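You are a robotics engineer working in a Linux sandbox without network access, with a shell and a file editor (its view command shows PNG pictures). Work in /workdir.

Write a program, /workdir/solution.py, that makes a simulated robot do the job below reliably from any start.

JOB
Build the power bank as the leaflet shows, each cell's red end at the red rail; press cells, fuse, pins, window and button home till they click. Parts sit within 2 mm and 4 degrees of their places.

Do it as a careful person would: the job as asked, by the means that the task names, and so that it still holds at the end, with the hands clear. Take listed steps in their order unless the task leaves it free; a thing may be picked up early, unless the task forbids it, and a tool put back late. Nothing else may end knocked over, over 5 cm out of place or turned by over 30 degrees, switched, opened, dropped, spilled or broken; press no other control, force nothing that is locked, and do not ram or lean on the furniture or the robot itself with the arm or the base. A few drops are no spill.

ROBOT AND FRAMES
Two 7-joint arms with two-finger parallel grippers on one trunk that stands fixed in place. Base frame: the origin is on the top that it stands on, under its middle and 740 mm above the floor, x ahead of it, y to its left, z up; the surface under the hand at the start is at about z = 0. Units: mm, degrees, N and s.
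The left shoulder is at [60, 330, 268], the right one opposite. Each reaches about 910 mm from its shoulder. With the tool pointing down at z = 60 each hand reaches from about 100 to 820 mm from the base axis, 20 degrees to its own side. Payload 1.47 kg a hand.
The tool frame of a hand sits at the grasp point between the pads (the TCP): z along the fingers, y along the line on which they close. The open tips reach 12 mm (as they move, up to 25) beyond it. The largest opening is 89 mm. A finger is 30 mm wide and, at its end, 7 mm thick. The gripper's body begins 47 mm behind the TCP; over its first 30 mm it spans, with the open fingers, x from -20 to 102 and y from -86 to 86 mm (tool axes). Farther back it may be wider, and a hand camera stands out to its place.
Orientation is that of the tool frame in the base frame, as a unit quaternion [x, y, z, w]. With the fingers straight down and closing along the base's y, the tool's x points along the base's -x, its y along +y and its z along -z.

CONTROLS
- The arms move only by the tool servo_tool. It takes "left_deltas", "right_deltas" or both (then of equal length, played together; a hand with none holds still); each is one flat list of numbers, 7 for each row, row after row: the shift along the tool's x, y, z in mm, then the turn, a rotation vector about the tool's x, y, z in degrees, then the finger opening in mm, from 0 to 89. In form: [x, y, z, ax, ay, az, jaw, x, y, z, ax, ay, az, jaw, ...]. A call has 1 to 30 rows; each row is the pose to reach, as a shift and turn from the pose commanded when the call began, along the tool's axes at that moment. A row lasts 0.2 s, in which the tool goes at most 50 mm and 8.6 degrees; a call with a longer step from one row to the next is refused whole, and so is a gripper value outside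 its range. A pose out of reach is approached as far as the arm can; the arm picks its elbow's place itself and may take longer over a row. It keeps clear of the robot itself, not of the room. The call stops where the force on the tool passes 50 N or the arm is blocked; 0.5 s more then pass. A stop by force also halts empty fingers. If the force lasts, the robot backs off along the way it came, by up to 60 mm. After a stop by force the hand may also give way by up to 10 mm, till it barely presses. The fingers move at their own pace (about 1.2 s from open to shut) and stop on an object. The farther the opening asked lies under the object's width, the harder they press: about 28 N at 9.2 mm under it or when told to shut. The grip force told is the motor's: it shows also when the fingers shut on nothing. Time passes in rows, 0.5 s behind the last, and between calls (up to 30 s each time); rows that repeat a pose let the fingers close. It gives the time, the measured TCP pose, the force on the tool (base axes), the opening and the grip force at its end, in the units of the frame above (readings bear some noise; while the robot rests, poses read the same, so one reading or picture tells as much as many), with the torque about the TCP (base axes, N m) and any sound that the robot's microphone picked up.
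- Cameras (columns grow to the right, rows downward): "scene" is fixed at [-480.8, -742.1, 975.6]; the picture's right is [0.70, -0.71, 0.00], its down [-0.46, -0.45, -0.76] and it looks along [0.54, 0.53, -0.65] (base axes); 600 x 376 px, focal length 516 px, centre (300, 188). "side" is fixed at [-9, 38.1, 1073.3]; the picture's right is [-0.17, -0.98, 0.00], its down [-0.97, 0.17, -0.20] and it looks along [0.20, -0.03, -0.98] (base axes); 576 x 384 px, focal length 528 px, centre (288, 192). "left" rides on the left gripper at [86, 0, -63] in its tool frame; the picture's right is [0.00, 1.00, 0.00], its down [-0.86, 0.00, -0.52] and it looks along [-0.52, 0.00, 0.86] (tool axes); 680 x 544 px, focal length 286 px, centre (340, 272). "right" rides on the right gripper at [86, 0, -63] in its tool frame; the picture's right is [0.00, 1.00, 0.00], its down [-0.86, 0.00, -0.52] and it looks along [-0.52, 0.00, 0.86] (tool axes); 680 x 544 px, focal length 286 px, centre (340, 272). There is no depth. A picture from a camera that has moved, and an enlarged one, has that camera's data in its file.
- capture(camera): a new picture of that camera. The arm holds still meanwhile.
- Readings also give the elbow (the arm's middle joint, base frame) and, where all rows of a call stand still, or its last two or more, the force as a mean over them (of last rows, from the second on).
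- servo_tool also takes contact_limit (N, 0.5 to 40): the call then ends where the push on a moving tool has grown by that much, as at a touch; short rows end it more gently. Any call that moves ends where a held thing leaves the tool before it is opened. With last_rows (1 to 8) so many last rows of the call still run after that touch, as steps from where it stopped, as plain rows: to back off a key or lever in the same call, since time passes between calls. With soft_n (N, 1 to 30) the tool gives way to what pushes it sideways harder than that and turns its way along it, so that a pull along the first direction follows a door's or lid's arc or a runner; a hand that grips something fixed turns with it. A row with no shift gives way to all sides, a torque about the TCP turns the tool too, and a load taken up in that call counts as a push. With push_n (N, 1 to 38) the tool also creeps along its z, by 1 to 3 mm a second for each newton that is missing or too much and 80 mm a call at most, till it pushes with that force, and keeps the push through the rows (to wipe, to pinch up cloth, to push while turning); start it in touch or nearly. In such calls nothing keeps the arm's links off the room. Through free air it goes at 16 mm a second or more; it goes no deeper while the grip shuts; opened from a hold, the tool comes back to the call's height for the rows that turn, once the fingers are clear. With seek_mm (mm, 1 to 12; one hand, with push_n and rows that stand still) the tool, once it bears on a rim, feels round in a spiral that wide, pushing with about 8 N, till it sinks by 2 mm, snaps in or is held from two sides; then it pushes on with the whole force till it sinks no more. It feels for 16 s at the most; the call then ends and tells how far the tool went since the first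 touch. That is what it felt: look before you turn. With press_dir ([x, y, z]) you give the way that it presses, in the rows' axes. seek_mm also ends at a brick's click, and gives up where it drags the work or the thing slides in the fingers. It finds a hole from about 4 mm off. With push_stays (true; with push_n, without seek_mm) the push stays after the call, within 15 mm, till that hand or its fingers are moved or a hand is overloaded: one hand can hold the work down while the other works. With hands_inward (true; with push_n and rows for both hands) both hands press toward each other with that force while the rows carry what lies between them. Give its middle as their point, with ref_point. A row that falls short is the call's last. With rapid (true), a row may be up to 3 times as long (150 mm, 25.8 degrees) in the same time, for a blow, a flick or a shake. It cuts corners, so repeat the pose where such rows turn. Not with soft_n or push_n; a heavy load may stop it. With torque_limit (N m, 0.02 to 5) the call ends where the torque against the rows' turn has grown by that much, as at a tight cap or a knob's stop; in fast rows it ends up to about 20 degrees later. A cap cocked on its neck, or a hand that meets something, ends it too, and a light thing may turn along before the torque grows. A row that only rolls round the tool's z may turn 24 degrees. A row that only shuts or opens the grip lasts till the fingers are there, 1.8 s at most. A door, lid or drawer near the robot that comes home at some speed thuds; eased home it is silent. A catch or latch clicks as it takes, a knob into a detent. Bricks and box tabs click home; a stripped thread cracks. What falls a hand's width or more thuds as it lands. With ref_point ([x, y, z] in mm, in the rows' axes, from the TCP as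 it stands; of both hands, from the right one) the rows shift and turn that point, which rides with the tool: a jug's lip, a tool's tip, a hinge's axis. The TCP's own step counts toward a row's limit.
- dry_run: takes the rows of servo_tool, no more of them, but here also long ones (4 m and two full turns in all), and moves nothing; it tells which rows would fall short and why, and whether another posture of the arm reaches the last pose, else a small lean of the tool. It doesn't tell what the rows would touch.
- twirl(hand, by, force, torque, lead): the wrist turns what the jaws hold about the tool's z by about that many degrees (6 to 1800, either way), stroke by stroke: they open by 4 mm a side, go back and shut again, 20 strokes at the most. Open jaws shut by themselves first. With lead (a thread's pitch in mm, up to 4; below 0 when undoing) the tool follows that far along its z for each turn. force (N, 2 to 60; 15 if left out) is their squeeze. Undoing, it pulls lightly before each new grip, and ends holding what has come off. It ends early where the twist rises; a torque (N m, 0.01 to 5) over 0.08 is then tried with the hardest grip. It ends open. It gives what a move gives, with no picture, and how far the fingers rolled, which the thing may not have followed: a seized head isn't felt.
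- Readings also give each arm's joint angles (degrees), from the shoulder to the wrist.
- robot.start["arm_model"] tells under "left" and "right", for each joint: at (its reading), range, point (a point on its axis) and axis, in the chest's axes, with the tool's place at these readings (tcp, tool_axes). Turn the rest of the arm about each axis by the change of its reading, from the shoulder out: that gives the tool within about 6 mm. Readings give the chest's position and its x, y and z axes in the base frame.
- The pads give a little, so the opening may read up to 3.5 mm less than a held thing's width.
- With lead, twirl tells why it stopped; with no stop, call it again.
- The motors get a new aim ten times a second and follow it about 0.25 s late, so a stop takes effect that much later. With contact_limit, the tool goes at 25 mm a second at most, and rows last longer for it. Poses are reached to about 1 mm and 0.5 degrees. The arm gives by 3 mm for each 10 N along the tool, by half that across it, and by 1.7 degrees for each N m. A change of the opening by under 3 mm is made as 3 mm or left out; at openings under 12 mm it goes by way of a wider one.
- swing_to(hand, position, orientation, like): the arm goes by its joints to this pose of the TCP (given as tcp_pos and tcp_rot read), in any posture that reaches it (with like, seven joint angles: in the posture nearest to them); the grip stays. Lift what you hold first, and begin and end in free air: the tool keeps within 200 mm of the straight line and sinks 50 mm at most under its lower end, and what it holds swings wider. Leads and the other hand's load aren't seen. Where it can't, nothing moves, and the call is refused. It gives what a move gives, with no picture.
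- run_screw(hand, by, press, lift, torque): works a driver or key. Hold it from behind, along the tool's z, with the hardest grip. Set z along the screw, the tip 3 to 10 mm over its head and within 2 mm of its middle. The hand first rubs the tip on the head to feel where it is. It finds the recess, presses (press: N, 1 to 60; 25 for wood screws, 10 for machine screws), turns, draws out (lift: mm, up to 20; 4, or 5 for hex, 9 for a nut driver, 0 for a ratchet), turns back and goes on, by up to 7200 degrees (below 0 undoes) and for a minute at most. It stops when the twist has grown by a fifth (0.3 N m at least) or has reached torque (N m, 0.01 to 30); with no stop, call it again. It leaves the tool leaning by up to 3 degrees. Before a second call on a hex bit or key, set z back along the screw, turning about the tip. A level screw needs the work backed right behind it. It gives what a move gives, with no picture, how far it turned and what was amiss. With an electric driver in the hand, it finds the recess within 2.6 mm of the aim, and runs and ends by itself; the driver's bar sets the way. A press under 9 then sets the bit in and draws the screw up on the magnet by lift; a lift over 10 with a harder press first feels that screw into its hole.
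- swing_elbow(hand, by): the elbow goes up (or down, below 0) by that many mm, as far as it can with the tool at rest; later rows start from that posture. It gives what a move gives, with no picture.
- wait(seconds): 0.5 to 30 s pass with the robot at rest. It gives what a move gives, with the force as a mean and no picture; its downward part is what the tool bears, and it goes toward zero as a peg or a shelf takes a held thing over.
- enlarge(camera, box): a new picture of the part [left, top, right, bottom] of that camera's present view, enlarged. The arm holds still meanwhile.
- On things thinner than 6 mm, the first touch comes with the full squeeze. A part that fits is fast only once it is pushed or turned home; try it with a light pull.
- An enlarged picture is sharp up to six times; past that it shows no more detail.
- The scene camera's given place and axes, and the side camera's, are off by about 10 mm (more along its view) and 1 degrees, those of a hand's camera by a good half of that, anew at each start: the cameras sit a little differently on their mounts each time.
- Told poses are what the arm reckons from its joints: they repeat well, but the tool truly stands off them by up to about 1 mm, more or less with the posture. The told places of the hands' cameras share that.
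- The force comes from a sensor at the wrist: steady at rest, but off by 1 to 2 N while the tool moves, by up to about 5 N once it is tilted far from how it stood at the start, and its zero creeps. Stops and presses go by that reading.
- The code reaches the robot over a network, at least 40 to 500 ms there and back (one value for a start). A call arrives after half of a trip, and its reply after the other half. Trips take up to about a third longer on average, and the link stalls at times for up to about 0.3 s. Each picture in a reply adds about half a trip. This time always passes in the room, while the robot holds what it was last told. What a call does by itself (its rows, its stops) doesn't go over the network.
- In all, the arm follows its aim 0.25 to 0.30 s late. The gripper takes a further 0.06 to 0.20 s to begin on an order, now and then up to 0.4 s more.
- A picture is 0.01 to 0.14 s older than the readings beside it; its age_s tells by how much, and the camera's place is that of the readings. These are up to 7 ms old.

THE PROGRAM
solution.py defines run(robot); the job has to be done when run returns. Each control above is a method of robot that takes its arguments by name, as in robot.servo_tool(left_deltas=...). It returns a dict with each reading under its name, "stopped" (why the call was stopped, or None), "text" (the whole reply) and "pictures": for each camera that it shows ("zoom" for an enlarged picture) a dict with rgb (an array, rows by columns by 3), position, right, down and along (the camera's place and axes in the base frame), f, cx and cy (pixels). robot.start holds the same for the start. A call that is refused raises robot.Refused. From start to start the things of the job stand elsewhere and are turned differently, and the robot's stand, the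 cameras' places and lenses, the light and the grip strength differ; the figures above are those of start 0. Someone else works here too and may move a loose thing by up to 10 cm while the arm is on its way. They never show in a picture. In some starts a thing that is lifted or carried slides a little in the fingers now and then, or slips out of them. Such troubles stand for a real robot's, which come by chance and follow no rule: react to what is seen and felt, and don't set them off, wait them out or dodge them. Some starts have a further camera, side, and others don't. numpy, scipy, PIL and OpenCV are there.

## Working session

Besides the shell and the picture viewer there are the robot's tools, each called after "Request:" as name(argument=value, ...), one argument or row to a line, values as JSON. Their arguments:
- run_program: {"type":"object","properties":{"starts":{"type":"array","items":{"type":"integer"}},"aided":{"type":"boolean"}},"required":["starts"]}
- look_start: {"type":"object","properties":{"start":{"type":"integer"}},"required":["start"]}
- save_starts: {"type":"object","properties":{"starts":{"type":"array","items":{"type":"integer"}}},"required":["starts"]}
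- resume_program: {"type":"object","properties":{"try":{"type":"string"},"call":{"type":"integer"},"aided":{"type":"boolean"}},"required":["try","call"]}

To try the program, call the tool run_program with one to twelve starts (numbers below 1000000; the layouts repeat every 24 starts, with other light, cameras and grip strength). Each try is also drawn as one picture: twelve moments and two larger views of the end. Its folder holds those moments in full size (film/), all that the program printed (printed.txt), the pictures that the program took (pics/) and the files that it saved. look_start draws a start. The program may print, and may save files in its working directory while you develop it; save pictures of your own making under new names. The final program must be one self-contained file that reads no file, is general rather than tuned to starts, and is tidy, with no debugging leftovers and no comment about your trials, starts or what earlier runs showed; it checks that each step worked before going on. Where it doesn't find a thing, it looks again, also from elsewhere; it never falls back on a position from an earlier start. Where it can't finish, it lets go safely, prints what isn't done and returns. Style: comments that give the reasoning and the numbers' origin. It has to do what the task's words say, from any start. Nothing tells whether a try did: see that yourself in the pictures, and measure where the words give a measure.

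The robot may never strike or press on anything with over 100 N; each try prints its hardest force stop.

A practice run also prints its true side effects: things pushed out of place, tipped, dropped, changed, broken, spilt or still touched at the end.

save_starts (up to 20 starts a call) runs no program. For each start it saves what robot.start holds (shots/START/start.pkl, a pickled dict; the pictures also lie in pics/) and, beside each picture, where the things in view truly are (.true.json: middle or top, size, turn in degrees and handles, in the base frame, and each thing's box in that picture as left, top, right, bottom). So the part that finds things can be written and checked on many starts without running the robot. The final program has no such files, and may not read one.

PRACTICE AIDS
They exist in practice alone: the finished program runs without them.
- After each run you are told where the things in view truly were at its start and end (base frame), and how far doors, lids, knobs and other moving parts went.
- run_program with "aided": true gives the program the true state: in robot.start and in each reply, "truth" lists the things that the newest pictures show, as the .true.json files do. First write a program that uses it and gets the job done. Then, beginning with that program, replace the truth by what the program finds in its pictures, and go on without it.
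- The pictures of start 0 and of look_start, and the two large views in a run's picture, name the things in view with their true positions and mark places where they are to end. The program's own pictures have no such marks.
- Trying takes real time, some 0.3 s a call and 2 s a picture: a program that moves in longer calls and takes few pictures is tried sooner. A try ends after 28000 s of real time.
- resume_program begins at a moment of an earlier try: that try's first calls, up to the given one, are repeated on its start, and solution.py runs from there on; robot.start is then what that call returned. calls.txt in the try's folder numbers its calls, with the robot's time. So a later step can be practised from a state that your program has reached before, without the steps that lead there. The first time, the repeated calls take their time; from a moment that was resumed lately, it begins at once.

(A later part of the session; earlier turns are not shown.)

```bash
cd /workdir/dev; cat kin.py arm.py
```

```text
import numpy as np
import cv2
from scipy.spatial.transform import Rotation

EX, EY, EZ = np.eye(3)


def unit(v):
    v = np.asarray(v, float)
    return v / np.maximum(np.linalg.norm(v, axis=-1, keepdims=True), 1e-12)


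def turn(axis, degrees):
    return Rotation.from_rotvec(unit(axis) * np.radians(degrees)).as_matrix()


def pose(R=None, p=(0, 0, 0)):
    T = np.eye(4)
    if R is not None:
        T[:3, :3] = R
    T[:3, 3] = p
    return T


def shift(x=0.0, y=0.0, z=0.0):
    return pose(None, (x, y, z))


def spin(axis, degrees):
    return pose(turn(axis, degrees))


def inv(T):
    return pose(T[:3, :3].T, -T[:3, :3].T @ T[:3, 3])


def apply(T, points):
    return np.asarray(points, float) @ T[:3, :3].T + T[:3, 3]


def around(points, margin):
    """The points, each moved by this margin to all six sides."""
    return np.vstack([points + d for d in margin * np.vstack([np.eye(3), -np.eye(3)])])


def frame(x, z, p=(0, 0, 0)):
    """The pose with that z axis and an x axis as near to x as can be."""
    z = unit(z)
    y = unit(np.cross(z, x))
    return pose(np.column_stack([np.cross(y, z), y, z]), p)


def down(yaw=0.0, tilt=0.0):
    """Tool axes with the fingers down. At yaw 0 the camera is on the robot's side; a tilt above 0 raises it."""
    return turn(EZ, yaw) @ np.diag([-1.0, 1.0, -1.0]) @ turn(EY, tilt)


def between(A, B, share):
    """The pose that far along the straight way from A to B."""
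    twist = Rotation.from_matrix(A[:3, :3].T @ B[:3, :3]).as_rotvec()
    return pose(A[:3, :3] @ Rotation.from_rotvec(twist * share).as_matrix(), A[:3, 3] + (B[:3, 3] - A[:3, 3]) * share)


def distance(A, B):
    return float(np.linalg.norm(A[:3, 3] - B[:3, 3]))


def angle_between(Ra, Rb):
    return np.degrees(np.arccos(np.clip((np.trace(Ra[:3, :3].T @ Rb[:3, :3]) - 1) / 2, -1, 1)))


class Chain:
    """One arm's kinematics from robot.start['arm_model'], for many postures at once."""

    def __init__(self, start, name):
        model = start['arm_model'][name]
        chest = np.array(start['chest position'], float)
        self.side = 1.0 if name == 'left' else -1.0
        self.at = np.array(model['at'], float)
        self.low, self.high = np.array(model['range'], float).T
        self.points = np.array(model['point'], float) + chest
        self.axes = unit(model['axis'])
        self.tcp = np.array(model['tcp'], float) + chest
        self.tool = Rotation.from_matrix(np.array(model['tool_axes'], float).T).as_matrix()
        self.skew = np.array([np.cross(np.eye(3), a) for a in self.axes])

    def forward(self, Q):
        Q = np.atleast_2d(Q)
        angle = np.radians(Q - self.at)
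        R = np.tile(np.eye(3), (len(Q), 1, 1))
        t = np.zeros((len(Q), 3))
        P, A = np.empty((2, len(Q), 7, 3))
        for i in range(7):
            P[:, i], A[:, i] = R @ self.points[i] + t, R @ self.axes[i]
            K, a = self.skew[i], angle[:, i, None, None]
            R = R @ (np.eye(3) + np.sin(a) * K + (1 - np.cos(a)) * (K @ K))
            t = P[:, i] - R @ self.points[i]
        return P, A, R @ self.tcp + t, R @ self.tool

    def pose_of(self, q):
        _, _, p, R = self.forward(q)
        return pose(R[0], p[0])

    def solve(self, T, seeds, rounds=40, margin=4.0):
        """Damped least squares from each seed; returns the postures and which of them reach T (one pose or one each)."""
        Q = np.array(np.atleast_2d(seeds), float)
        T = np.broadcast_to(T, (len(Q), 4, 4))
        for _ in range(rounds):
            P, A, p, R = self.forward(Q)
            twist = Rotation.from_matrix(T[:, :3, :3] @ R.transpose(0, 2, 1)).as_rotvec()
            error = np.hstack([T[:, :3, 3] - p, 200 * twist])       # 200 mm weigh as much as a radian
            size = np.linalg.norm(error, axis=1)
            if size.max() < 0.3:
                break
            J = np.concatenate([np.cross(A, p[:, None] - P), 200 * A], axis=2).transpose(0, 2, 1)
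            for _ in range(2):                                      # a joint at its limit is left out
                step = (J.transpose(0, 2, 1) @ np.linalg.solve(J @ J.transpose(0, 2, 1) + 60 * np.eye(6), error[..., None]))[..., 0]
                held = ((Q <= self.low + margin) & (step < 0)) | ((Q >= self.high - margin) & (step > 0))
                if not held.any():
                    break
                J = J * ~held[:, None, :]
            step = np.degrees(step)
            step *= np.minimum(1, 25 / np.maximum(np.abs(step).max(axis=1, keepdims=True), 1e-9))
            Q = np.clip(Q + step, self.low + margin, self.high - margin)
        return Q, size < 1.0

    def spheres(self, Q, gap=89.0, load=()):
        """Centres (postures, spheres, 3) and radii of spheres that cover the arm and its load, and each one's link."""
        P, A, p, R = self.forward(Q)
        shoulder, elbow, wrist, flange = P[:, 1], P[:, 3], P[:, 4], P[:, 6]
        up = unit(P[:, 2] - shoulder)
        fore = A[:, 4] * np.sign(np.sum(A[:, 4] * (wrist - elbow), axis=1, keepdims=True))
        knee = wrist - 342.5 * fore
        s2, s4, s6 = -self.side * A[:, 1], self.side * A[:, 3], self.side * A[:, 5]
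        x, y, z = R[:, :, 0], R[:, :, 1], R[:, :, 2]
        wide = 22 + gap / 2
        links = [(0, shoulder * (1, 1, 0.1), shoulder, 52, 6),
                 (1, shoulder + 50 * s2, shoulder + 100 * s2, 50, 2),
                 (1, shoulder + 100 * s2 + 45 * up, shoulder + 90 * s2 + 100 * up, 52, 2),
                 (2, shoulder + 45 * s2 + 130 * up, shoulder + 160 * up, 48, 2),
                 (2, shoulder + 210 * up, P[:, 2], 47, 3),
                 (3, elbow, elbow + 90 * s4, 45, 3),
                 (3, (elbow + knee) / 2 + 90 * s4 + 25 * fore, knee + 85 * s4 + 85 * fore, 45, 3),
                 (4, knee + 40 * s4 + 105 * fore, knee + 115 * fore, 46, 2),
                 (4, knee + 150 * fore, knee + 190 * fore, 44, 2),
                 (5, wrist + 45 * s6 - 115 * fore, wrist + 85 * s6 - 60 * fore, 32, 2),
                 (5, wrist + 75 * s6, wrist - 10 * s6, 43, 3),
                 (6, (wrist + flange) / 2 - 50 * z, flange - 125 * z, 44, 2),
                 (6, flange - 85 * z, flange, 43, 3),
                 (7, p - 115 * z, p - 90 * z, 42, 2),
                 (7, p - 100 * z - 35 * x, p - 100 * z + 55 * x, 24, 2),
                 (7, p - 63 * z + 86 * x, p - 63 * z + 86 * x, 24, 1),
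                 (7, p - 55 * z - wide * y, p - 55 * z + wide * y, 24, 3),
                 (8, p - 20 * z - (wide - 10) * y, p - 20 * z + (wide - 10) * y, 22, 2),
                 (8, p + 8 * z - (wide - 18) * y, p + 8 * z + (wide - 18) * y, 17, 2)]
        links += [(8, p + R @ centre, p + R @ centre, radius, 1) for centre, radius in load]
        centres, radii, link = [], [], []
        for k, a, b, r, n in links:
            for t in np.linspace(0, 1, n):
                centres.append(a + (b - a) * t)
                radii.append(r)
                link.append(k)
        return np.stack(centres, axis=1), np.array(radii, float), np.array(link)
#IMPORTS
from vis import *
#END

# The room, as the arms' spheres may use it. The left forearm starts almost against the side wall.
SIDE_WALL_Y, BACK_WALL_X = 492.0, 635.0
SHELF_X, SHELF_Z = 415.0, 640.0
LEAFLET_FOOT_X, LEAFLET_LEAN, LEAFLET_TOP = 412.0, 0.55, 280.0
LEAFLET_Y = (-350.0, 240.0)
FIXTURES = [((0, 0, 0), (0, 0, 60), 52), ((-80, 0, 105), (55, 0, 105), 36), ((-10, 0, 110), (-330, 0, 900), 28),
            ((-300, -70, 900), (-300, 70, 900), 90), ((380, -570, 10), (330, -640, 10), 110)]    # mast, its head, cloth
PARKED = {'left': (-26, -37, 18, 152, 28, 36, 90), 'right': (6, -45, -50, 128, -5, 78, -90)}       # clear of the work
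CLUTTER_TOP = 48.0                                                  # nothing on the table, the built bank too, is higher


class Failed(Exception):
    """A step that didn't work."""


class NoWay(Failed):
    """An arm can't get there."""


def to_segment(points, a, b):
    a, b = np.asarray(a, float), np.asarray(b, float)
    t = np.clip((points - a) @ (b - a) / max((b - a) @ (b - a), 1e-9), 0, 1)
    return np.linalg.norm(points - a - t[..., None] * (b - a), axis=-1)


class Arm:
    """One arm: what it reads, where it has room, and how it gets there."""

    def __init__(self, rig, name):
        self.rig, self.name = rig, name
        self.chain = Chain(rig.robot.start, name)
        self.other = None
        self.jaw = 89.0
        self.load = []                                              # spheres round what the hand holds, in the tool frame
        self.aim = self.T                                           # the pose last commanded
        self.parked = False
        self.random = np.random.default_rng(1)
        self.learn()

    def read(self, what):
        return np.array(self.rig.reply[f'{self.name}_{what}'], float)

    @property
    def T(self):
        return pose(Rotation.from_quat(self.read('tcp_rot')).as_matrix(), self.read('tcp_pos'))

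    @property
    def q(self):
        return self.read('joint angles')

    @property
    def gap(self):
        return float(self.read('finger_gap'))

    def clearance(self, Q, floor=None, other=None, near=False):
        """The least room in mm that each posture leaves. The hand counts against the table only if a floor height is
        given, and not against the other hand if near. other: the other arm's posture, or False to leave it out."""
        C, r, link = self.chain.spheres(Q, self.jaw, self.load)
        x, y, z = C[..., 0], C[..., 1], C[..., 2]
        hand = link >= 7
        leaflet = np.maximum.reduce([(LEAFLET_FOOT_X + LEAFLET_LEAN * z - x) / np.hypot(1, LEAFLET_LEAN),
                                     z - LEAFLET_TOP, LEAFLET_Y[0] - y, y - LEAFLET_Y[1]])
        shelf = np.hypot(np.maximum(SHELF_X - x, 0), np.maximum(SHELF_Z - z, 0))
        table = np.where(hand, 1e3 if floor is None else z - floor + 15, z - 35)
        if floor is None:
            leaflet = np.where(link == 8, 1e3, leaflet + 15 * hand)
        room = [SIDE_WALL_Y - y, BACK_WALL_X - x, leaflet, shelf, table]
        room += [to_segment(C, a, b) - radius for a, b, radius in FIXTURES]
        least = (np.minimum.reduce(room) - r)[:, link > 0].min(axis=1)
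        i, j = np.nonzero((link[:, None] - link >= 3) & (link != 5) | (link[:, None] >= 7) & (link == 5))
        least = np.minimum(least, (np.linalg.norm(C[:, i] - C[:, j], axis=2) - r[i] - r[j]).min(axis=1))
        if other is not False:
            D, s, their = self.other.chain.spheres(self.other.q if other is None else other, self.other.jaw, self.other.load)
            apart = np.sqrt(np.maximum((C ** 2).sum(2)[..., None] + (D[0] ** 2).sum(1) - 2 * C @ D[0].T, 0)) - r[:, None] - s
            if near:
                apart[:, (link[:, None] >= 7) & (their >= 7) & ((link[:, None] == 8) | (their == 8))] = 1e3
            least = np.minimum(least, apart.min(axis=(1, 2)))
        return least

    def strain(self, Q, **how):
        """What speaks against each posture: little room, a joint near its end, a stretched elbow, a straight wrist."""
        room = self.clearance(Q, **how)
        slack = np.minimum(Q - self.chain.low, self.chain.high - Q).min(axis=1)
        cost = 3 * np.maximum(40 - room, 0) + 3 * np.maximum(20 - slack, 0) + 2 * np.maximum(35 - Q[:, 3], 0)
        return np.where((room > 8) & (Q[:, 5] > 0), cost + 1.5 * np.maximum(20 - Q[:, 5], 0), np.inf)

    def learn(self, n=5000):
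        """Gather postures with room all round, with the tool over the table and pointing down or up to 60 degrees off."""
        draw = self.random.uniform
        z = unit(np.column_stack([draw(-1.2, 1.2, (n, 2)) * draw(0, 1, (n, 1)) ** 0.5, -np.ones(n)]))
        T = np.array([frame(x, z, p) for x, z, p in zip(draw(-1, 1, (n, 3)), z, draw((60, -480, 20), (470, 470, 330), (n, 3)))])
        seeds = draw((-90, -70, -120, 50, -170, 0, -90), (140, 80, 120, 170, 170, 140, 90), (n, 7))
        Q, _ = self.chain.solve(T, seeds, rounds=25, margin=10)
        self.known = Q[(np.concatenate([self.clearance(part, other=False) for part in np.array_split(Q, 10)]) > 10) & (Q[:, 5] > 0)]
        self.known[:, 6] = 0

    def seeds(self, poses, n):
        """For each pose n known postures that come near it, with the last joint rolled to suit."""
        _, A, p, R = self.chain.forward(self.known)
        off = np.linalg.norm(poses[:, None, :3, 3] - p, axis=2) + 200 * np.linalg.norm(poses[:, None, :3, 2] - R[:, :, 2], axis=2)
        near = np.argsort(off * self.random.uniform(1, 1.8, off.shape), axis=1)[:, :n]
        x = np.einsum('knij,ki->knj', R[near], poses[:, :3, 0])
        Q = self.known[near]
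        Q[..., 6] = np.degrees(np.arctan2(x[..., 1], x[..., 0])) * np.sign(A[0, 6] @ R[0, :, 2])
        return Q.reshape(-1, 7)

    def postures(self, options, tries=16, start=None, **how):
        """For several runs of poses: the postures at a run's first pose from which the tool can be servoed through the
        rest, best first, as (costs, which run, postures). start: the posture that the arm comes from."""
        options = np.asarray(options)
        start = self.q if start is None else start
        run = np.repeat(np.arange(len(options)), tries)
        seeds = self.seeds(options[:, -1], tries)
        seeds[::tries] = start
        Q, ok = self.chain.solve(options[run, -1], seeds, rounds=25, margin=7)
        Q, run, cost = Q[ok], run[ok], np.zeros(ok.sum())
        for k in reversed(range(options.shape[1])):
            if len(Q):
                before = Q
                Q, ok = self.chain.solve(options[run, k], Q, rounds=15)
                cost = np.maximum(cost, self.strain(Q, **how))
                ok &= (np.abs(Q - before).max(axis=1) < 45) & np.isfinite(cost)
                Q, run, cost = Q[ok], run[ok], cost[ok]
        cost = cost + np.abs(Q - start) @ (1, 1, 0.7, 1, 0.6, 0.6, 0.25) / 6
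        order = np.argsort(cost)
        return cost[order], run[order], Q[order]

    def swingable(self, Q):
        """Whether swing_to will keep to each posture: it looks for another where the hand is high, a joint is near its
        end, the wrist is nearly straight, or the upper arm leans far out or far back under an open elbow."""
        Q = np.atleast_2d(Q)
        slack = np.minimum(Q - self.chain.low, self.chain.high - Q).min(axis=1)
        return ((self.chain.forward(Q)[2][:, 2] < 390) & (slack > 15) & (Q[:, 5] > 25) & (np.abs(Q[:, 1]) < 90)
                & (Q[:, 1] > np.minimum(-55, 89 - Q[:, 3])))

    def strays(self, q):
        """The posture and those that swing_to may take for it: it moves the elbow's circle by up to 8 degrees."""
        P, A, p, _ = self.chain.forward(q)
        idle = np.linalg.svd(np.hstack([np.cross(A[0], p - P[0]), 200 * A[0]]).T)[2][-1]
        return q + np.outer((0, -8, 8), idle / np.abs(idle).max())

    def free(self, a, b, floor=CLUTTER_TOP + 8):
        """Whether a swing from a to b has room. A start that is tighter than asked may be left, but not made tighter."""
        t = np.linspace(0, np.abs(b - a).max(), int(np.abs(b - a).max() / 4) + 2)
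        for end, need in zip(self.strays(b), (14, 5, 5)):
            room = self.clearance(np.linspace(a, end, len(t)), floor)
            if (room < np.minimum(need, room[0] - 2 + 0.1 * t)).any():
                return False
        return self.stations(a, b) is not None

    def stations(self, a, b):
        """Where to halt on the joint-straight way from a to b so that the tool stays near a straight line in between,
        as swing_to asks; None if a halt would fall on a posture that it doesn't keep to."""
        Q = np.linspace(a, b, 25)
        p, fit_to_halt, at, halts = self.chain.forward(Q)[2], self.swingable(Q), 0, []
        while at < 24:
            at = next((k for k in range(24, at, -1) if fit_to_halt[k] and to_segment(p[at:k + 1], p[at], p[k]).max() < 150
                       and p[at:k + 1, 2].min() > min(p[at, 2], p[k, 2]) - 30), None)
            if at is None:
                return None
            halts.append(Q[at])
        return halts

    def route(self, goal):
        """Postures to go through, joint-straight, from here to the goal: two trees of random steps grown till they meet."""
        start = self.q
        if self.free(start, goal):
            return [goal]
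        trees = [[(start, None)], [(goal, None)]]
        for k in range(900):
            grown, facing = trees[k % 2], trees[1 - k % 2]
            aim = start + (goal - start) * self.random.random() + self.random.normal(0, 8 + k / 8, 7)
            i = int(np.argmin([np.linalg.norm(q - aim) for q, _ in grown]))
            q = grown[i][0] + (aim - grown[i][0]) * min(1, 60 / np.linalg.norm(aim - grown[i][0]))
            if not self.swingable(q)[0] or self.clearance(q, CLUTTER_TOP + 8)[0] < 14 or not self.free(grown[i][0], q):
                continue
            grown.append((q, i))
            j = int(np.argmin([np.linalg.norm(p - q) for p, _ in facing]))
            if not self.free(*(q, facing[j][0])[::1 if k % 2 == 0 else -1]):
                continue
            halves = []
            for tree, i in zip(trees, (len(grown) - 1, j) if k % 2 == 0 else (j, len(grown) - 1)):
                halves.append([])
                while i is not None:
                    halves[-1].append(tree[i][0])
                    i = tree[i][1]
            path, short = halves[0][::-1] + halves[1], []
            while len(path) > 1:
                i = next((i for i in range(len(path) - 1, 1, -1) if self.free(path[0], path[i])), 1)
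                path = path[i:]
                short.append(path[0])
            return short
        return None

    def swing(self, q):
        aim = self.chain.pose_of(q)
        self.parked = False
        reply = self.rig.call('swing_to', hand=self.name, position=aim[:3, 3].tolist(),
                              orientation=Rotation.from_matrix(aim[:3, :3]).as_quat().tolist(), like=q.tolist())
        self.aim = self.T
        if np.abs(self.q - q).max() > 8: print('SWING OFF', self.name, np.round(q), self.q - np.round(q))  #DEV
        if reply['stopped']:
            raise Failed(f"the {self.name} arm was stopped: {reply['stopped']}")

    def servo(self, poses, jaw=None, bearing=False, **options):
        """Go through these poses. Rows count from the pose last commanded, which is never told: it is reckoned from the
        readings, which scatter round it by 0.3 mm, unless the hand is bearing on something."""
        if jaw is not None:
            self.jaw = float(np.clip(jaw, 0, 89))
        back, rows = inv(self.aim), []
        for T in poses:
            step = back @ T
            rows += [*step[:3, 3], *Rotation.from_matrix(step[:3, :3]).as_rotvec(degrees=True), self.jaw]
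        self.parked = self.parked and distance(poses[-1], self.aim) < 1
        reply = self.rig.call('servo_tool', **{self.name + '_deltas': [float(v) for v in rows]}, **options)
        astray = reply['stopped'] or not bearing and (distance(poses[-1], self.T) > 1.2 or angle_between(poses[-1], self.T) > 0.7)
        self.aim = between(poses[-1], self.T, 1 if astray else 0 if bearing else 0.3)
        return reply

    def steps(self, A, B, step):
        n = int(np.clip(np.ceil(max(distance(A, B) / step, angle_between(A, B) / 7)), 1, 30))
        return [between(A, B, k / n) for k in range(1, n + 1)]

    def line(self, T, jaw=None, step=25.0, **options):
        return self.servo(self.steps(self.aim, T, step), jaw, **options)

    def set_jaw(self, jaw):
        return self.servo([self.aim], jaw, bearing=True)

    def foresee(self, poses, q=None):
        """The postures that servoing through these poses leads to, as far as it gets, and whether it gets through.
        The servo moves the joints as little as it can."""
        Q, A = ([self.q], self.aim) if q is None else ([q], self.chain.pose_of(q))
        for B in poses:
            for T in self.steps(A, B, 30):
                q, ok = self.chain.solve(T, Q[-1], rounds=8)
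                if not ok[0] or np.abs(q[0] - Q[-1]).max() > 20:
                    return np.array(Q), False
                Q.append(q[0])
            A = B
        return np.array(Q), True

    def ease(self, q):
        """A posture fit for swinging that the servo links with q by a straight line, or None."""
        T = self.chain.pose_of(q)
        T = T @ spin(EZ, np.clip(q[6], -150, 150) - q[6])
        for spot, lean in (((330, 150, 200), 0), ((450, 70, 270), 0), ((400, 250, 220), 0), ((260, 60, 200), 0), ((330, 150, 200), 1)):
            axes = T if lean else frame(T[:3, 0] - 0.5 * T[:3, 2] * np.sign(T[2, 0]), -EZ)
            way, _ = self.foresee([pose(axes[:3, :3], np.multiply(spot, (1, self.chain.side, 1)))], q)
            room = self.clearance(way)
            for k in np.nonzero(self.swingable(way) & (np.minimum.accumulate(room) > min(8, room[0] - 2)))[0]:
                if (self.clearance(self.strays(way[k]), CLUTTER_TOP + 8) > (16, 8, 8)).all():
                    return way[k]
        return None

    def lowest(self, T):
        """The height of the lowest point of the fingers and their load, with the tool at T."""
        spheres = [((x, y * (self.jaw / 2 + 7), tip_reach(self.jaw)), 0) for x in (-16, 16) for y in (-1, 1)] + self.load
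        return min(apply(T, centre)[2] - radius for centre, radius in spheres)

    def glide(self, poses, limit=np.inf, **how):
        """Servo straight to the first of these poses, if all the way through the rest stays under that strain."""
        way, through = self.foresee(poses)
        strain, room = self.strain(way, **how), self.clearance(way, **how)
        tight = strain >= limit + 30
        leaving = np.logical_and.accumulate(tight & (room > min(room[0] - 3, 8)))          # a tight start may be left
        if not through or strain[-1] >= limit or (tight & ~leaving).any():
            return False
        if distance(self.aim, poses[0]) > 0.5 or angle_between(self.aim, poses[0]) > 0.3:
            if self.line(poses[0], step=30)['stopped']:
                raise Failed(f"the {self.name} arm was stopped on its way: {self.rig.reply['stopped']}")
        return True

    def swing_near(self, q):
        """Swing to q, or to a posture near it from which the servo can go on. False if there is no way."""
        goal, out = self.ease(q), self.ease(self.q)
        if goal is None:
            return False
        if out is not None and not self.free(self.q, goal):
            self.glide([self.chain.pose_of(out)])
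        for _ in range(4):
            path = self.route(goal)
            if path is None:
                return False
            for via in [halt for a, b in zip([self.q, *path], path) for halt in self.stations(a, b) or [b]]:
                self.swing(via)
                if np.abs(self.q - via).max() > 10:                 # it took another posture: plan anew from there
                    break
            if np.abs(via - goal).max() < 1:
                return True
        return False

    def travel(self, poses, **how):
        """Bring the tool to the first of these poses, in a posture from which it can be servoed through the rest: in a
        straight line where that leaves room, else by the joints."""
        self.rise()
        if self.glide(poses, 25, **how):
            return
        _, _, Q = self.postures([poses], tries=40, **how)
        if len(Q) and self.glide(poses, self.strain(Q[:1], **how)[0] + 25, **how):
            return
        tried = []
        for q in Q:
            if len(tried) < 5 and all(np.abs(q - p).max() > 12 for p in tried):
                tried.append(q)
                if self.swing_near(q) and self.glide(poses, **how):
                    return
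        if not self.glide(poses, **how):
            raise NoWay(f'no way for the {self.name} arm')

    def rise(self, height=CLUTTER_TOP + 12):
        """Lift the hand straight up till it is above everything on the table."""
        missing = height - self.lowest(self.aim)
        if missing > 1:
            self.line(shift(z=missing) @ self.aim)

    def park(self):
        if not self.parked:
            self.rise()
            goal = np.r_[PARKED[self.name][:6], np.clip(self.q[6], -140, 140)]
            self.swing_near(goal)
            self.travel([self.chain.pose_of(goal)])
            self.parked = True


def tip_reach(gap):
    """How far the finger tips reach beyond the TCP: they ride on 55 mm links, and reach 12 mm when wide open."""
    return np.sqrt(55.0 ** 2 - (gap / 2 - 9.035) ** 2) - 30.04


class Rig:
    """The robot with its two arms and its latest readings."""

    def __init__(self, robot, kind=Arm):
        self.robot, self.reply, self.clicks = robot, robot.start, 0
        self.left, self.right = self.arms = kind(self, 'left'), kind(self, 'right')
        self.left.other, self.right.other = self.right, self.left

    def call(self, control, **arguments):
        self.calls = getattr(self, 'calls', 0) + 1  #DEV
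        try:
            reply = getattr(self.robot, control)(**arguments)
        except self.robot.Refused as refusal:
            raise Failed(f'{control} was refused: {refusal}') from None
        self.clicks += sum(line.startswith('heard') and ('snap' in line or 'click' in line) for line in reply['text'].splitlines())
        if 'heard' in reply['text'] or reply['stopped'] and 'as was asked' not in reply['stopped']: print('   !!', self.calls, control, [l for l in reply['text'].splitlines() if l.startswith('heard')], reply['stopped'])  #DEV
        if 'left_tcp_pos' in reply:
            self.reply = reply
        return reply
```

```bash
cd /workdir/dev; cat vis.py shapes.py
```

```text
#IMPORTS
from kin import *
#END
from scipy.spatial import ConvexHull


class Solid:
    """A convex piece of a thing, with its colour. Only pieces with a colour lend their outline to a fit."""

    def __init__(self, points, colour=None, weight=1.0):
        hull = ConvexHull(points)
        self.points, self.colour, self.weight = hull.points[hull.vertices], colour, weight
        _, first, face = np.unique(np.round(hull.equations, 4) + 0.0, axis=0, return_index=True, return_inverse=True)
        self.planes, face = hull.equations[first], face.ravel()
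        edges = [(*np.delete(hull.simplices[i], k), face[i], face[j]) for i, around in enumerate(hull.neighbors)
                 for k, j in enumerate(around) if face[i] < face[j]]
        edges = np.array(edges)
        self.ends, self.sides = hull.points[edges[:, :2]], edges[:, 2:]
        self.low, self.high = self.points.min(axis=0), self.points.max(axis=0)
        self.middle = (self.low + self.high) / 2
        self.radius = np.linalg.norm(self.points - self.middle, axis=1).max()

    def outline(self, eye, spacing):
        """Points on the outline as seen from the eye, and the edges' directions there."""
        facing = self.planes[:, :3] @ eye + self.planes[:, 3] > 0
        ends = self.ends[facing[self.sides[:, 0]] != facing[self.sides[:, 1]]]
        way = ends[:, 1] - ends[:, 0]
        reach = np.cumsum(np.linalg.norm(way, axis=1))
        if not len(reach):
            return np.empty((2, 0, 3))
        n = int(np.clip(reach[-1] / spacing, 12, 160))
        at = (np.arange(n) + 0.5) * reach[-1] / n
        k = np.searchsorted(reach, at)
        along = unit(way[k])
        return ends[k, 1] - along * (reach[k] - at)[:, None], along

    def entry(self, eye, rays):
        """How far along each ray (in its lengths) it enters this piece; inf where it passes by."""
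        rate = rays @ self.planes[:, :3].T
        at = -(self.planes[:, :3] @ eye + self.planes[:, 3]) / np.where(np.abs(rate) < 1e-9, 1e-9, rate)
        enter, leave = np.where(rate < -1e-9, at, 0).max(axis=1), np.where(rate >= -1e-9, at, np.inf).min(axis=1)
        return np.where(enter < leave, enter, np.inf)


def gaps(points, things, most):
    """For sets of points (sets, points, 3): how near each set comes to each piece of these (solids, pose) that any
    comes nearer than most. Below 0 is inside."""
    found = [np.full(len(points), float(most))]
    low, high = points.min(axis=0), points.max(axis=0)
    centres, spread = (low + high) / 2, np.linalg.norm(high - low, axis=1, keepdims=True) / 2
    for solids, T in things:
        local = apply(inv(T), centres)[:, None]
        outside = np.maximum(np.maximum([s.low for s in solids] - local, local - [s.high for s in solids]), 0)
        near = np.linalg.norm(outside, axis=2) < spread + 1.5 * most
        for k in np.nonzero(near.any(axis=0))[0]:
            planes = (solids[k].planes @ inv(T)).astype(np.float32)
            these = points[:, near[:, k]].astype(np.float32).reshape(-1, 3)
            gap = (planes[:, :3] @ these.T + planes[:, 3:]).max(axis=0).reshape(len(points), -1).min(axis=1)
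            found.append(np.minimum(gap, most))
    return np.array(found)


def box(x, y, z, colour=None, bevel=0.0, corner=0.0, weight=1.0):
    """A box between these bounds; bevel cuts all its edges, corner rounds the upright ones."""
    middle, half = np.mean([x, y, z], axis=1), np.abs(np.diff([x, y, z])[:, 0]) / 2
    signs = np.array([(a, b, c) for a in (-1, 1) for b in (-1, 1) for c in (-1, 1)])
    if corner:
        cuts = [(corner - (corner - b) * np.cos(a), corner - (corner - b) * np.sin(a), bevel - b)
                for a in np.linspace(0, np.pi / 2, 4) for b in {0.0, bevel}]
    else:
        cuts = bevel * (1 - np.eye(3))
    return Solid(np.vstack([middle + signs * (half - cut) for cut in cuts]), colour, weight)


def rod(radius, z, colour=None, bevels=(0, 0), at=(0, 0), weight=1.0):
    """An upright cylinder, with these bevels at its foot and its top."""
    a = np.arange(24) * np.pi / 12
    ring = np.column_stack([np.cos(a), np.sin(a)]) * 1.004          # the polygon's mean radius is then the circle's
    levels = {(radius - bevels[0], z[0]), (radius, z[0] + bevels[0]), (radius, z[1] - bevels[1]), (radius - bevels[1], z[1])}
    return Solid(np.vstack([np.column_stack([at + r * ring, np.full(24, h)]) for r, h in levels]), colour, weight)


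def band(value, low, high, soft):
    return np.clip(np.minimum(value - low, high - value) / soft + 0.5, 0, 1)


# Hue (degrees), saturation and brightness of each colour; the bounds lie midway between the things' own colours.
COLOURS = {'red': ((-20, 13), (0.5, 2), (0.1, 2)), 'orange': ((14, 32), (0.52, 2), (0.12, 2)),
           'yellow': ((34, 64), (0.5, 2), (0.2, 2)), 'green': ((138, 175), (0.46, 2), (0.12, 2)),
           'pcb': ((95, 165), (0.33, 2), (0.06, 0.5)), 'blue': ((188, 228), (0.16, 2), (0.22, 2)),
           'white': ((-99, 400), (-1, 0.27), (0.36, 2)), 'grey': ((-99, 400), (-1, 0.22), (-1, 0.52)),
           'black': ((-99, 400), (-1, 2), (-1, 0.24)), 'metal': ((-99, 400), (-1, 0.25), (0.25, 2))}


class Picture:
    """A picture with the true pose of its camera (x right, y down, z along the view) and what hides things in it."""

    def __init__(self, shot, camera, screens=()):
        self.rgb = shot['rgb']
        self.f, self.centre = shot['f'], np.array([shot['cx'], shot['cy']]) - 0.5     # pixel (0, 0) has its middle at 0.5
        self.T, self.screens = camera, list(screens)
        self.size = np.array(self.rgb.shape[1::-1])
        # the square root evens out the edges in the shade and those in the light; whole numbers save memory
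        self.smooth = cv2.GaussianBlur((np.sqrt(np.arange(256) / 255 + 0.01) * 65000).astype(np.uint16)[self.rgb], (0, 0), 0.7)
        self.maps = {}

    def like(self, colour):
        """How like that colour each pixel is, from 0 to 255."""
        if colour not in self.maps:
            planes = cv2.split(cv2.cvtColor(cv2.GaussianBlur(self.rgb, (0, 0), 0.6), cv2.COLOR_RGB2HSV_FULL))
            level = np.arange(256) / 256
            scales = ((level * 360 + 30) % 360 - 30, level, level)
            like = np.full(self.rgb.shape[:2], 255, np.uint8) if colour != 'white' else 255 - self.like('blue')    # trays in the glare
            for plane, scale, bounds, soft in zip(planes, scales, COLOURS[colour], (5, 0.1, 0.1)):
                like = cv2.multiply(like, cv2.LUT(plane, (255 * band(scale, *bounds, soft)).astype(np.uint8)), scale=1 / 255)
            self.maps[colour] = like
        return self.maps[colour]

    @property
    def eye(self):
        return self.T[:3, 3]

    def project(self, points):
        c = apply(inv(self.T), points)
        return self.centre + self.f * c[..., :2] / np.maximum(c[..., 2:], 1.0)

    def rays(self, pixels):
        d = (np.asarray(pixels, float) - self.centre) / self.f
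        return np.concatenate([d, np.ones(d.shape[:-1] + (1,))], axis=-1) @ self.T[:3, :3].T

    def on_level(self, pixels, z):
        d = self.rays(pixels)
        return self.eye + d * ((z - self.eye[2]) / np.minimum(d[..., 2], -1e-6))[..., None]

    def inside(self, pixels, margin=0.0):
        return np.all((pixels >= margin) & (pixels <= self.size - 1 - margin), axis=-1)

    def scale(self, point):
        """Pixels for a mm at this point."""
        return self.f / max(apply(inv(self.T), point)[2], 1.0)


def sample(image, pixels):
    """The image's values at these pixels, from 0 to 1."""
    values = cv2.remap(image, pixels.astype(np.float32), None, cv2.INTER_LINEAR, borderMode=cv2.BORDER_REPLICATE)
    return values * np.float32(1 / np.iinfo(image.dtype).max)


def depth_to(things, eye, rays):
    """How far along each ray the nearest of these (solids, pose) lies."""
    t, ways = np.full(len(rays), np.inf), unit(rays)
    for solids, T in things:
        local_eye, local = apply(inv(T), eye), rays @ T[:3, :3]
        offsets = apply(T, [s.middle for s in solids]) - eye
        misses = (offsets ** 2).sum(axis=1)[:, None] - (offsets @ ways.T) ** 2
        near = misses < np.array([[s.radius ** 2] for s in solids])
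        for k in np.nonzero(near.any(axis=1))[0]:
            t[near[k]] = np.minimum(t[near[k]], solids[k].entry(local_eye, local[near[k]]))
    return t


def visible_outline(pic, solids, T, spacing, screens=()):
    """The outline points of a thing at pose T that the picture can show: their places, pixels, outward normals, pieces."""
    eye = apply(inv(T), pic.eye)
    found = [(*s.outline(eye, spacing), k) for k, s in enumerate(solids) if s.colour]
    points, along = (np.vstack([f[i] for f in found]) for i in (0, 1))
    piece = np.concatenate([np.full(len(f[0]), f[2]) for f in found])
    outward = unit(np.cross(along, points - eye))
    outward *= np.sign(np.einsum('ij,ij->i', outward, points - np.array([s.middle for s in solids])[piece]))[:, None]
    world = apply(T, points)
    pixels = pic.project(world)
    normals = pic.project(apply(T, points + 0.1 * along)) - pixels
    normals = unit(normals[:, ::-1] * (1, -1))
    normals *= np.sign(np.einsum('ij,ij->i', normals, pic.project(apply(T, points + 0.1 * outward)) - pixels))[:, None]
    seen = pic.inside(pixels, 3)
    # a ray that passes just outside the outline must get that far; other things must leave room to both sides
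    rays = apply(T, points + 0.15 * outward)[seen] - pic.eye
    reach = 1 - 0.6 / np.linalg.norm(rays, axis=1)
    clear = depth_to([(solids, T)], pic.eye, rays) > reach
    others = [*pic.screens, *screens]
    if others:
        rays = np.vstack([apply(T, points + side * outward)[seen] for side in (-0.7, 0.7)]) - pic.eye
        clear &= (depth_to(others, pic.eye, rays) > 1 - 1.5 / np.linalg.norm(rays, axis=1)).reshape(2, -1).all(axis=0)
    seen[seen] = clear
    return world[seen], pixels[seen], normals[seen], piece[seen]


def find_edges(pic, pixels, normals, reach, inner=None):
    """The best edge along each normal within reach pixels: its offset and its strength.
    inner(pixels) tells how like the piece's own colour the picture is there."""
    n = int(np.ceil(reach)) + 3
    t = np.arange(-n, n + 1.0)
    line = pixels[:, None] + t[None, :, None] * normals[:, None]
    sideways = normals[:, None, ::-1] * (1, -1)
    profile = sum(sample(pic.smooth, line + k * sideways) for k in (-1.2, 0, 1.2)) / 3
    step = np.zeros(line.shape[:2])
    step[:, 1:-1] = np.linalg.norm(profile[:, 2:] - profile[:, :-2], axis=2)
    merit = np.minimum(step, 0.12) + 0.15 * step
    if inner is not None:
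        like = np.pad(inner(line), ((0, 0), (4, 4)), mode='edge')
        before = sum(like[:, k:k + len(t)] for k in (0, 1, 2)) / 3
        after = sum(like[:, k:k + len(t)] for k in (6, 7, 8)) / 3
        merit = merit * (0.1 + before) * (1.3 - after)
    merit *= np.exp(-0.5 * (t / reach) ** 2)
    merit[:, 1:-1] *= (step[:, 1:-1] >= step[:, 2:]) & (step[:, 1:-1] >= step[:, :-2])
    best = np.argmax(merit[:, 2:-2], axis=1) + 2
    rows = np.arange(len(best))
    a, b, c = (step[rows, best + k] for k in (-1, 0, 1))
    offset = t[best] + np.clip(0.5 * (a - c) / np.minimum(a - 2 * b + c, -1e-6), -0.5, 0.5)
    return offset, np.where(merit[rows, best] > 0, b, 0.0)


def moved(T, change):
    """The pose T shifted by change[:3] and turned about its own origin by the rotation vector change[3:], in base axes."""
    return pose(Rotation.from_rotvec(change[3:]).as_matrix() @ T[:3, :3], T[:3, 3] + change[:3])


def edge_rows(pic, world, normals, origin):
    """How each outline point moves along its normal, in pixels, as the thing shifts and turns about the origin."""
    c = apply(inv(pic.T), world)
    g = np.column_stack([normals, -np.einsum('ij,ij->i', normals, c[:, :2]) / c[:, 2]]) * pic.f / c[:, 2:]
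    g = g @ pic.T[:3, :3].T
    return np.hstack([g, np.cross(world - origin, g)])


def edge_terms(pic, solids, T, reach, screens=()):
    """Edges near the thing's outline (reach in mm): their rows and offsets in mm, their weights and their pieces."""
    scale = pic.scale(T[:3, 3])
    world, pixels, normals, piece = visible_outline(pic, solids, T, max(0.7, 2.5 / scale), screens)
    offset, strength = np.zeros((2, len(piece)))
    colours = np.array([s.colour or '' for s in solids])[piece]
    for colour in set(colours):
        these = colours == colour
        inner = (lambda line: sample(pic.like(colour), line)) if colour in COLOURS else None
        offset[these], strength[these] = find_edges(pic, pixels[these], normals[these], max(reach * scale, 1.5), inner)
    weight = np.array([s.weight for s in solids])[piece] * np.clip((strength - 0.015) / 0.06, 0, 1)
    return edge_rows(pic, world, normals, T[:3, 3]) / scale, offset / scale, weight, piece


def stiffness(shifts, turns, axes=np.eye(3)):
    """The information in knowing a pose to within these mm and degrees, along these axes."""
    A = np.kron(np.eye(2), axes[:3, :3])
    return A @ np.diag(1 / np.r_[np.broadcast_to(shifts, 3), np.radians(np.broadcast_to(turns, 3))] ** 2) @ A.T


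def offset_of(T, start):
    return np.r_[T[:3, 3] - start[:3, 3], Rotation.from_matrix(T[:3, :3] @ start[:3, :3].T).as_rotvec()]


VIEW_ERROR = stiffness(0.3, 0.05)                                   # how well the arm knows where its camera is


def solve_edges(terms, prior, drift, slack, tolerance):
    """One robust step for the unknowns and for each view's own error. terms: for each view its rows for the unknowns,
    its rows for its own error, offsets and weights. drift: how far the unknowns are from their prior's middle."""
    step, own = np.zeros(len(prior)), np.zeros_like(slack)
    for width in (2 * tolerance, tolerance, tolerance):
        H, g, kept = prior.copy(), -prior @ drift, []
        for (A, B, offset, weight), before, now in zip(terms, slack, own):
            w = weight / (1 + ((offset - A @ step - B @ now) / width) ** 2) ** 2 / 0.5 ** 2     # 0.5 mm: neighbours err alike
            Aw, Bw = A.T * w, B.T * w
            spread = np.linalg.inv(Bw @ B + VIEW_ERROR)
            pull, link = Bw @ offset - VIEW_ERROR @ before, Aw @ B
            H += Aw @ A - link @ spread @ link.T
            g += Aw @ offset - link @ spread @ pull
            kept.append((spread, pull, link))
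        step = np.linalg.solve(H, g)
        own = np.array([spread @ (pull - link.T @ step) for spread, pull, link in kept])
    return step, own


def fit(solids, T, pics, prior, reaches=(3, 2, 1.2, 0.8, 0.8), screens=(), middle=None):
    """The pose near T at which the thing's outline lies on edges in all the pictures, as the arm reckons it from where it
    took the last one, and the share of the outline that does."""
    middle = T if middle is None else middle
    slack = np.zeros((len(pics), 6))
    for reach in reaches:
        found = [edge_terms(pic, solids, moved(T, d), reach, screens) for pic, d in zip(pics, slack)]
        step, own = solve_edges([(A, A, offset, w) for A, offset, w, _ in found], prior, offset_of(T, middle), slack, reach / 2)
        T, slack = moved(T, step), slack + own
    hits, count = 0.0, 1e-9
    for pic, (A, offset, w, piece), d in zip(pics, found, own):
        hits += np.sum(w * (np.abs(offset - A @ (step + d)) < 0.25 + 0.6 / pic.scale(T[:3, 3])))
        count += sum(solids[k].weight for k in piece)
    return moved(T, slack[-1]), hits / count


def lattice(radius, step, heights=(0,)):
    """Shifts on a level grid, at each of these heights."""
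    line = np.arange(-int(radius / step), int(radius / step) + 1) * step
    return np.array([(x, y, z) for x in line for y in line for z in heights], float)


def agreement(pics, solids, T, shifts=np.zeros((1, 3)), blur=1.0, screens=()):
    """For each shift of the thing, how well its outline agrees with the pictures, from 0 to 1: blur mm inside it
    there should be the piece's colour, and as far outside something else."""
    total, count = np.zeros(len(shifts)), 10.0
    spacing = max(1.5 * blur, sum(s.radius for s in solids if s.colour) / 60)
    for pic in pics:
        world, _, normals, piece = visible_outline(pic, solids, T, spacing, screens)
        colours = np.array([s.colour or '' for s in solids])[piece]
        weight = np.array([s.weight for s in solids])[piece]
        for colour in sorted(set(colours)):
            these = colours == colour
            c = (apply(inv(pic.T), world[these])[:, None] + shifts @ pic.T[:3, :3]).astype(np.float32)
            at = c[..., :2] * (np.float32(pic.f) / c[..., 2:]) + pic.centre.astype(np.float32)
            side = (normals[these, None] * max(blur * pic.scale(T[:3, 3]), 2.2)).astype(np.float32)
            value = np.clip((np.linalg.norm(sample(pic.smooth, at - side) - sample(pic.smooth, at + side), axis=2) - 0.02) / 0.08, 0, 1)
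            if colour in COLOURS:
                value *= (0.2 + 0.8 * sample(pic.like(colour), at - side)) * (1 - 0.4 * sample(pic.like(colour), at + side))
            total += weight[these] @ (value * pic.inside(at))
        count += weight.sum()
    return total / count


def match(solids, poses, pics, shifts, blur=1.0, screens=()):
    """Each of the poses with the shift that suits it best, as (agreement, pose), the best first."""
    found = []
    for T in poses:
        scores = agreement(pics, solids, T, shifts, blur, screens)
        found.append((scores.max(), shift(*shifts[scores.argmax()]) @ T))
    return sorted(found, key=lambda f: -f[0])


def uncovered(pic, things, margin=2.5):
    """1 where the picture shows none of these things and none of its own screens, else 0."""
    mask = np.ones(pic.rgb.shape[:2], np.uint8)
    for solids, T in (*things, *pic.screens):
        for solid in solids:
            points = apply(T, solid.points)
            if apply(inv(pic.T), points)[:, 2].min() > 5:
                hull = cv2.convexHull(np.clip(pic.project(points), -1e4, 1e4).round().astype(np.int32))
                cv2.fillConvexPoly(mask, hull, 0)
                cv2.polylines(mask, [hull], True, 0, int(2 * margin * pic.f / pic.eye[2]) + 1)
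    return mask


TABLE_X, TABLE_Y = np.arange(20, 480, dtype=np.float32), np.arange(-480, 500, dtype=np.float32)    # where parts may be


def from_above(pic, image, z):
    """The image as a map of the table at height z, a pixel for each mm; 0 where it shows nothing."""
    lens = np.array([[pic.f, 0, pic.centre[0]], [0, pic.f, pic.centre[1]], [0, 0, 1]])
    H = lens @ pic.T[:3, :3].T @ np.column_stack([EX, EY, (TABLE_X[0], TABLE_Y[0], z) - pic.eye])
    ahead = H[2, 0] * (TABLE_X - TABLE_X[0]) + H[2, 1] * (TABLE_Y - TABLE_Y[0])[:, None] + H[2, 2] > 0
    return ahead * cv2.warpPerspective(image, H, (len(TABLE_X), len(TABLE_Y)), flags=cv2.INTER_LINEAR | cv2.WARP_INVERSE_MAP)


def patches(pics, colour, z, known=(), thin=1):
    """The patches of a colour that the known things don't explain, as if they lay at height z: each one's middle,
    length and direction in degrees. What is thinner than thin mm is left out. The pictures are taken together, as the
    fingers hide a part of each, and then one by one, as glare bleaches colours in some."""
    votes, found = [], []
    for pic in pics:
        x, y, height = pic.eye.astype(np.float32)
        steep = 1 / (1 + ((TABLE_X - x) ** 2 + (TABLE_Y[:, None] - y) ** 2) / height ** 2) ** 3
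        like = from_above(pic, pic.like(colour) * uncovered(pic, known), z)
        votes.append(steep * from_above(pic, uncovered(pic, ()), z) * (like - np.float32(115)))
    for vote in (sum(votes), *votes):
        mask = cv2.morphologyEx((vote > 0).astype(np.uint8), cv2.MORPH_OPEN, cv2.getStructuringElement(cv2.MORPH_ELLIPSE, (thin, thin)))
        for contour in cv2.findContours(mask, cv2.RETR_LIST, cv2.CHAIN_APPROX_SIMPLE)[0]:
            if cv2.contourArea(contour, True) < 0:                  # an outer border, not that of a hole
                (x, y), size, angle = cv2.minAreaRect(contour)
                found.append((np.array([TABLE_X[0] + x, TABLE_Y[0] + y, z], float), max(size) + 1, angle + 90 * (size[1] > size[0])))
    return found
#IMPORTS
from arm import *
#END
import contextlib
import functools

# The things' shapes in mm, measured in close pictures. Each frame is the case's once the part is at its place: x towards
# the fuse holder, y towards the red rail, z up.
SIDES = (-1, 1)
BAYS = -72.05 + 22.2 * np.arange(6)
CORNERS = [(96.5 * a, 28.0 * b) for a in SIDES for b in SIDES]


def mark(x, y, z, colour, weight=1.0):
    """A patch or an opening in a level face."""
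    return box(x, y, (z, z + 0.04), colour, weight=weight)


def hole(radius, at, z, colour='edge', weight=1.0):
    return rod(radius, (z, z + 0.04), colour, at=at, weight=weight)


CASE = ([box((-86, 86), (-41, 41), (0, 3)), box((-84.6, 51.5), (33.2, 37.6), (3, 18), 'red', bevel=0.5),
         box((-84.6, 51.5), (-37.6, -33.2), (3, 18), bevel=0.5), box((81.4, 84.6), (-36, 36), (3, 14), bevel=0.5),
         box((52, 54.2), (-35.5, 35.8), (3, 9)), box((55, 81), (2.7, 13.3), (3, 10.9)),
         box((55, 81), (2.7, 13.3), (10.9, 11), 'white', corner=1), mark((60.5, 75.5), (7.07, 8.93), 11, 'edge')]
        + [box((54.2, 81.4), y, (3, 9)) for y in ((-35.5, -33.5), (-0.2, 1.8), (13.9, 15.9), (33.8, 35.8))]
        + [box((86 * a, 104 * a), (-41, 41), (0, 12), 'grey', bevel=0.3, corner=3) for a in SIDES]
        + [box((-86, 86), (38 * a, 41 * a), (0, 12), 'grey', bevel=0.3, weight=0.3) for a in SIDES]
        + [hole(2.87, at, 12, 'black') for at in CORNERS]
        + [box((x - 1.5, x + 1.5), (-33.2, 33.2), (3, 12), bevel=0.4) for x in np.r_[BAYS - 11.1, BAYS[-1] + 11.1]]
        + [box((x - 1.4, x + 1.4), (y - 1.4, y + 1.4), (12, 25)) for x in (-83.15, 50.05) for y in (-27.9, -12.1, 12.1, 27.9)]
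        + [mark((x - a, x + a), (y - b, y + b), 3, 'white') for x in BAYS
           for y, a, b in ((21.85, 5.93, 1.33), (21.85, 1.33, 5.93), (-18.5, 3.28, 1.55))])
LID = ([box((-87.9, 87.9), (-41, 41), (0, 18), 'grey', bevel=0.5, corner=3),
        box((-47.6, 7.6), (-6.5, 6.5), (17, 27.3), 'edge', bevel=0.8, corner=1.5),
        mark((60, 75.9), (-25.75, -9.8), 18, 'edge', 2), hole(3.2, (67.9, 18.05), 18, weight=2)]
       + [box((84 * a, 104 * a), (-41, 41), (0, 3.5), 'grey', bevel=0.3, corner=3) for a in SIDES]
       + [hole(3.3, at, 3.5) for at in CORNERS])
BOARD = ([box((-13, 13), (-16, 16), (0, 8.9), 'pcb', bevel=0.3), box((-9, 9), (-8, 6), (8, 15), 'black', bevel=0.2),
          box((-12, -4), (8, 15.8), (8, 15.1), 'grey', bevel=0.7)]
         + [box((0.75 * a, 12.2 * a), (-15.9, -8.1), (8, 15), 'metal', bevel=0.15) for a in SIDES])
TORCH = [box((-13, 13), (-7.9, 7.9), (0, 15), 'white', bevel=1.1), box((-9.5, 9.5), (4.5, 8.15), (13, 15.15), 'yellow', bevel=0.3, weight=2)]
FUSE = ([box((-9.4, 9.4), (-2.6, 2.6), (0, 12.15), 'yellow', bevel=0.55)]
        + [box((2.1 * a, 7.1 * a), (-0.3, 0.3), (-6.35, 0.5), 'edge', weight=1.5) for a in SIDES])
CELL = [rod(9, (-32.2, 22.2), 'green', (0.7, 0)), rod(9, (22.2, 32.2), 'red', (0, 0.7), weight=1.5)]
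PAD = [box((-63, 63), (-6, 6), (0, 5), 'white')] + [box((63 * a, 67 * a), (-6, 6), (0, 5), 'white', weight=4) for a in SIDES]
PIN = [rod(6.8, (0, 13.05), 'orange', (0, 1.3)), rod(2.5, (-12, 1), 'orange', (1, 0), weight=1.5)]
WINDOW = [box((-11.9, 11.9), (-11.9, 11.9), (0, 6.3), 'metal', bevel=0.7), mark((-8.9, 8.9), (-8.9, 8.9), 6.5, 'black', 2),
          box((-7.6, 7.6), (-7.6, 7.6), (-3, 0.5))]
BUTTON = [rod(7.4, (0, 7.9), 'red', (0, 1)), rod(2.95, (-5, 1), 'red', (1.1, 0), weight=1.5), hole(6.4, (0, 0), 7.9, weight=0.5)]


def tray(a, b):
    """A tray with these half sides: its floor is 4 mm high, its rim 9."""
    return ([box((-a, a), (-b, b), (0, 4), corner=6)]
            + [box((s * (a - 3), s * a), (5 - b, b - 5), (0, 9), 'edge', weight=0.3) for s in SIDES]
            + [box((5 - a, a - 5), (s * (b - 3), s * b), (0, 9), 'edge', weight=0.3) for s in SIDES])


def stand(x, y, a, b, top):
    """A white stand on a tray; only its top is bright enough to go by."""
    return [box((x - a, x + a), (y - b, y + b), (4, top - 0.1)), box((x - a, x + a), (y - b, y + b), (top - 0.1, top), 'white', corner=min(a, b) / 4)]


PARTS_TRAY = tray(115, 125) + sum([stand(-71.5, -45 + 45 * k, 10, 10, 16) for k in range(4)]
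                                  + [stand(-71.5, -90, 13, 13, 9), stand(-19.5, -90, 12, 12, 9), stand(-19.5, -35, 12, 12, 12)]
                                  + [stand(55.5 + 22 * a, -89 + 36 * k + 9 * b, 4, 1.5, 9) for k in range(6) for a in SIDES for b in SIDES], [])
LID_TRAY = tray(113, 112) + sum([stand(x, 40 * a, 12, 3, 11) for x in (-75, -30) for a in SIDES], [])


def tongue(half, y, z, corner):
    """A black plate whose two corners at the far end are rounded."""
    rim = [(half - corner + corner * np.cos(a), z[1] - corner + corner * np.sin(a)) for a in np.linspace(0, np.pi / 2, 4)]
    return Solid(np.array([(s * x, v, w) for x, w in [*rim, (half, z[0])] for s in SIDES for v in y]), 'black')


@functools.lru_cache(None)
def fingers(gap):
    """The fingers at this opening, in the tool frame: pad, plate, rib and the linkage behind them."""
    tip, half = tip_reach(gap), gap / 2 + 0.15
    return [solid for a in SIDES for solid in (
        tongue(14.7, (a * half, a * (half + 3)), (tip - 37.5, tip - 1.2), 2.9),
        tongue(16, (a * (half + 2), a * (half + 6.9)), (tip - 39.8, tip), 3.8),
        tongue(7.8, (a * (half + 6), a * (half + 13.9)), (tip - 45, tip - 7.9), 5.5),
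        box((-17, 19), (a * (half + 2), a * (half + 24)), (tip - 75, tip - 37)))]
```

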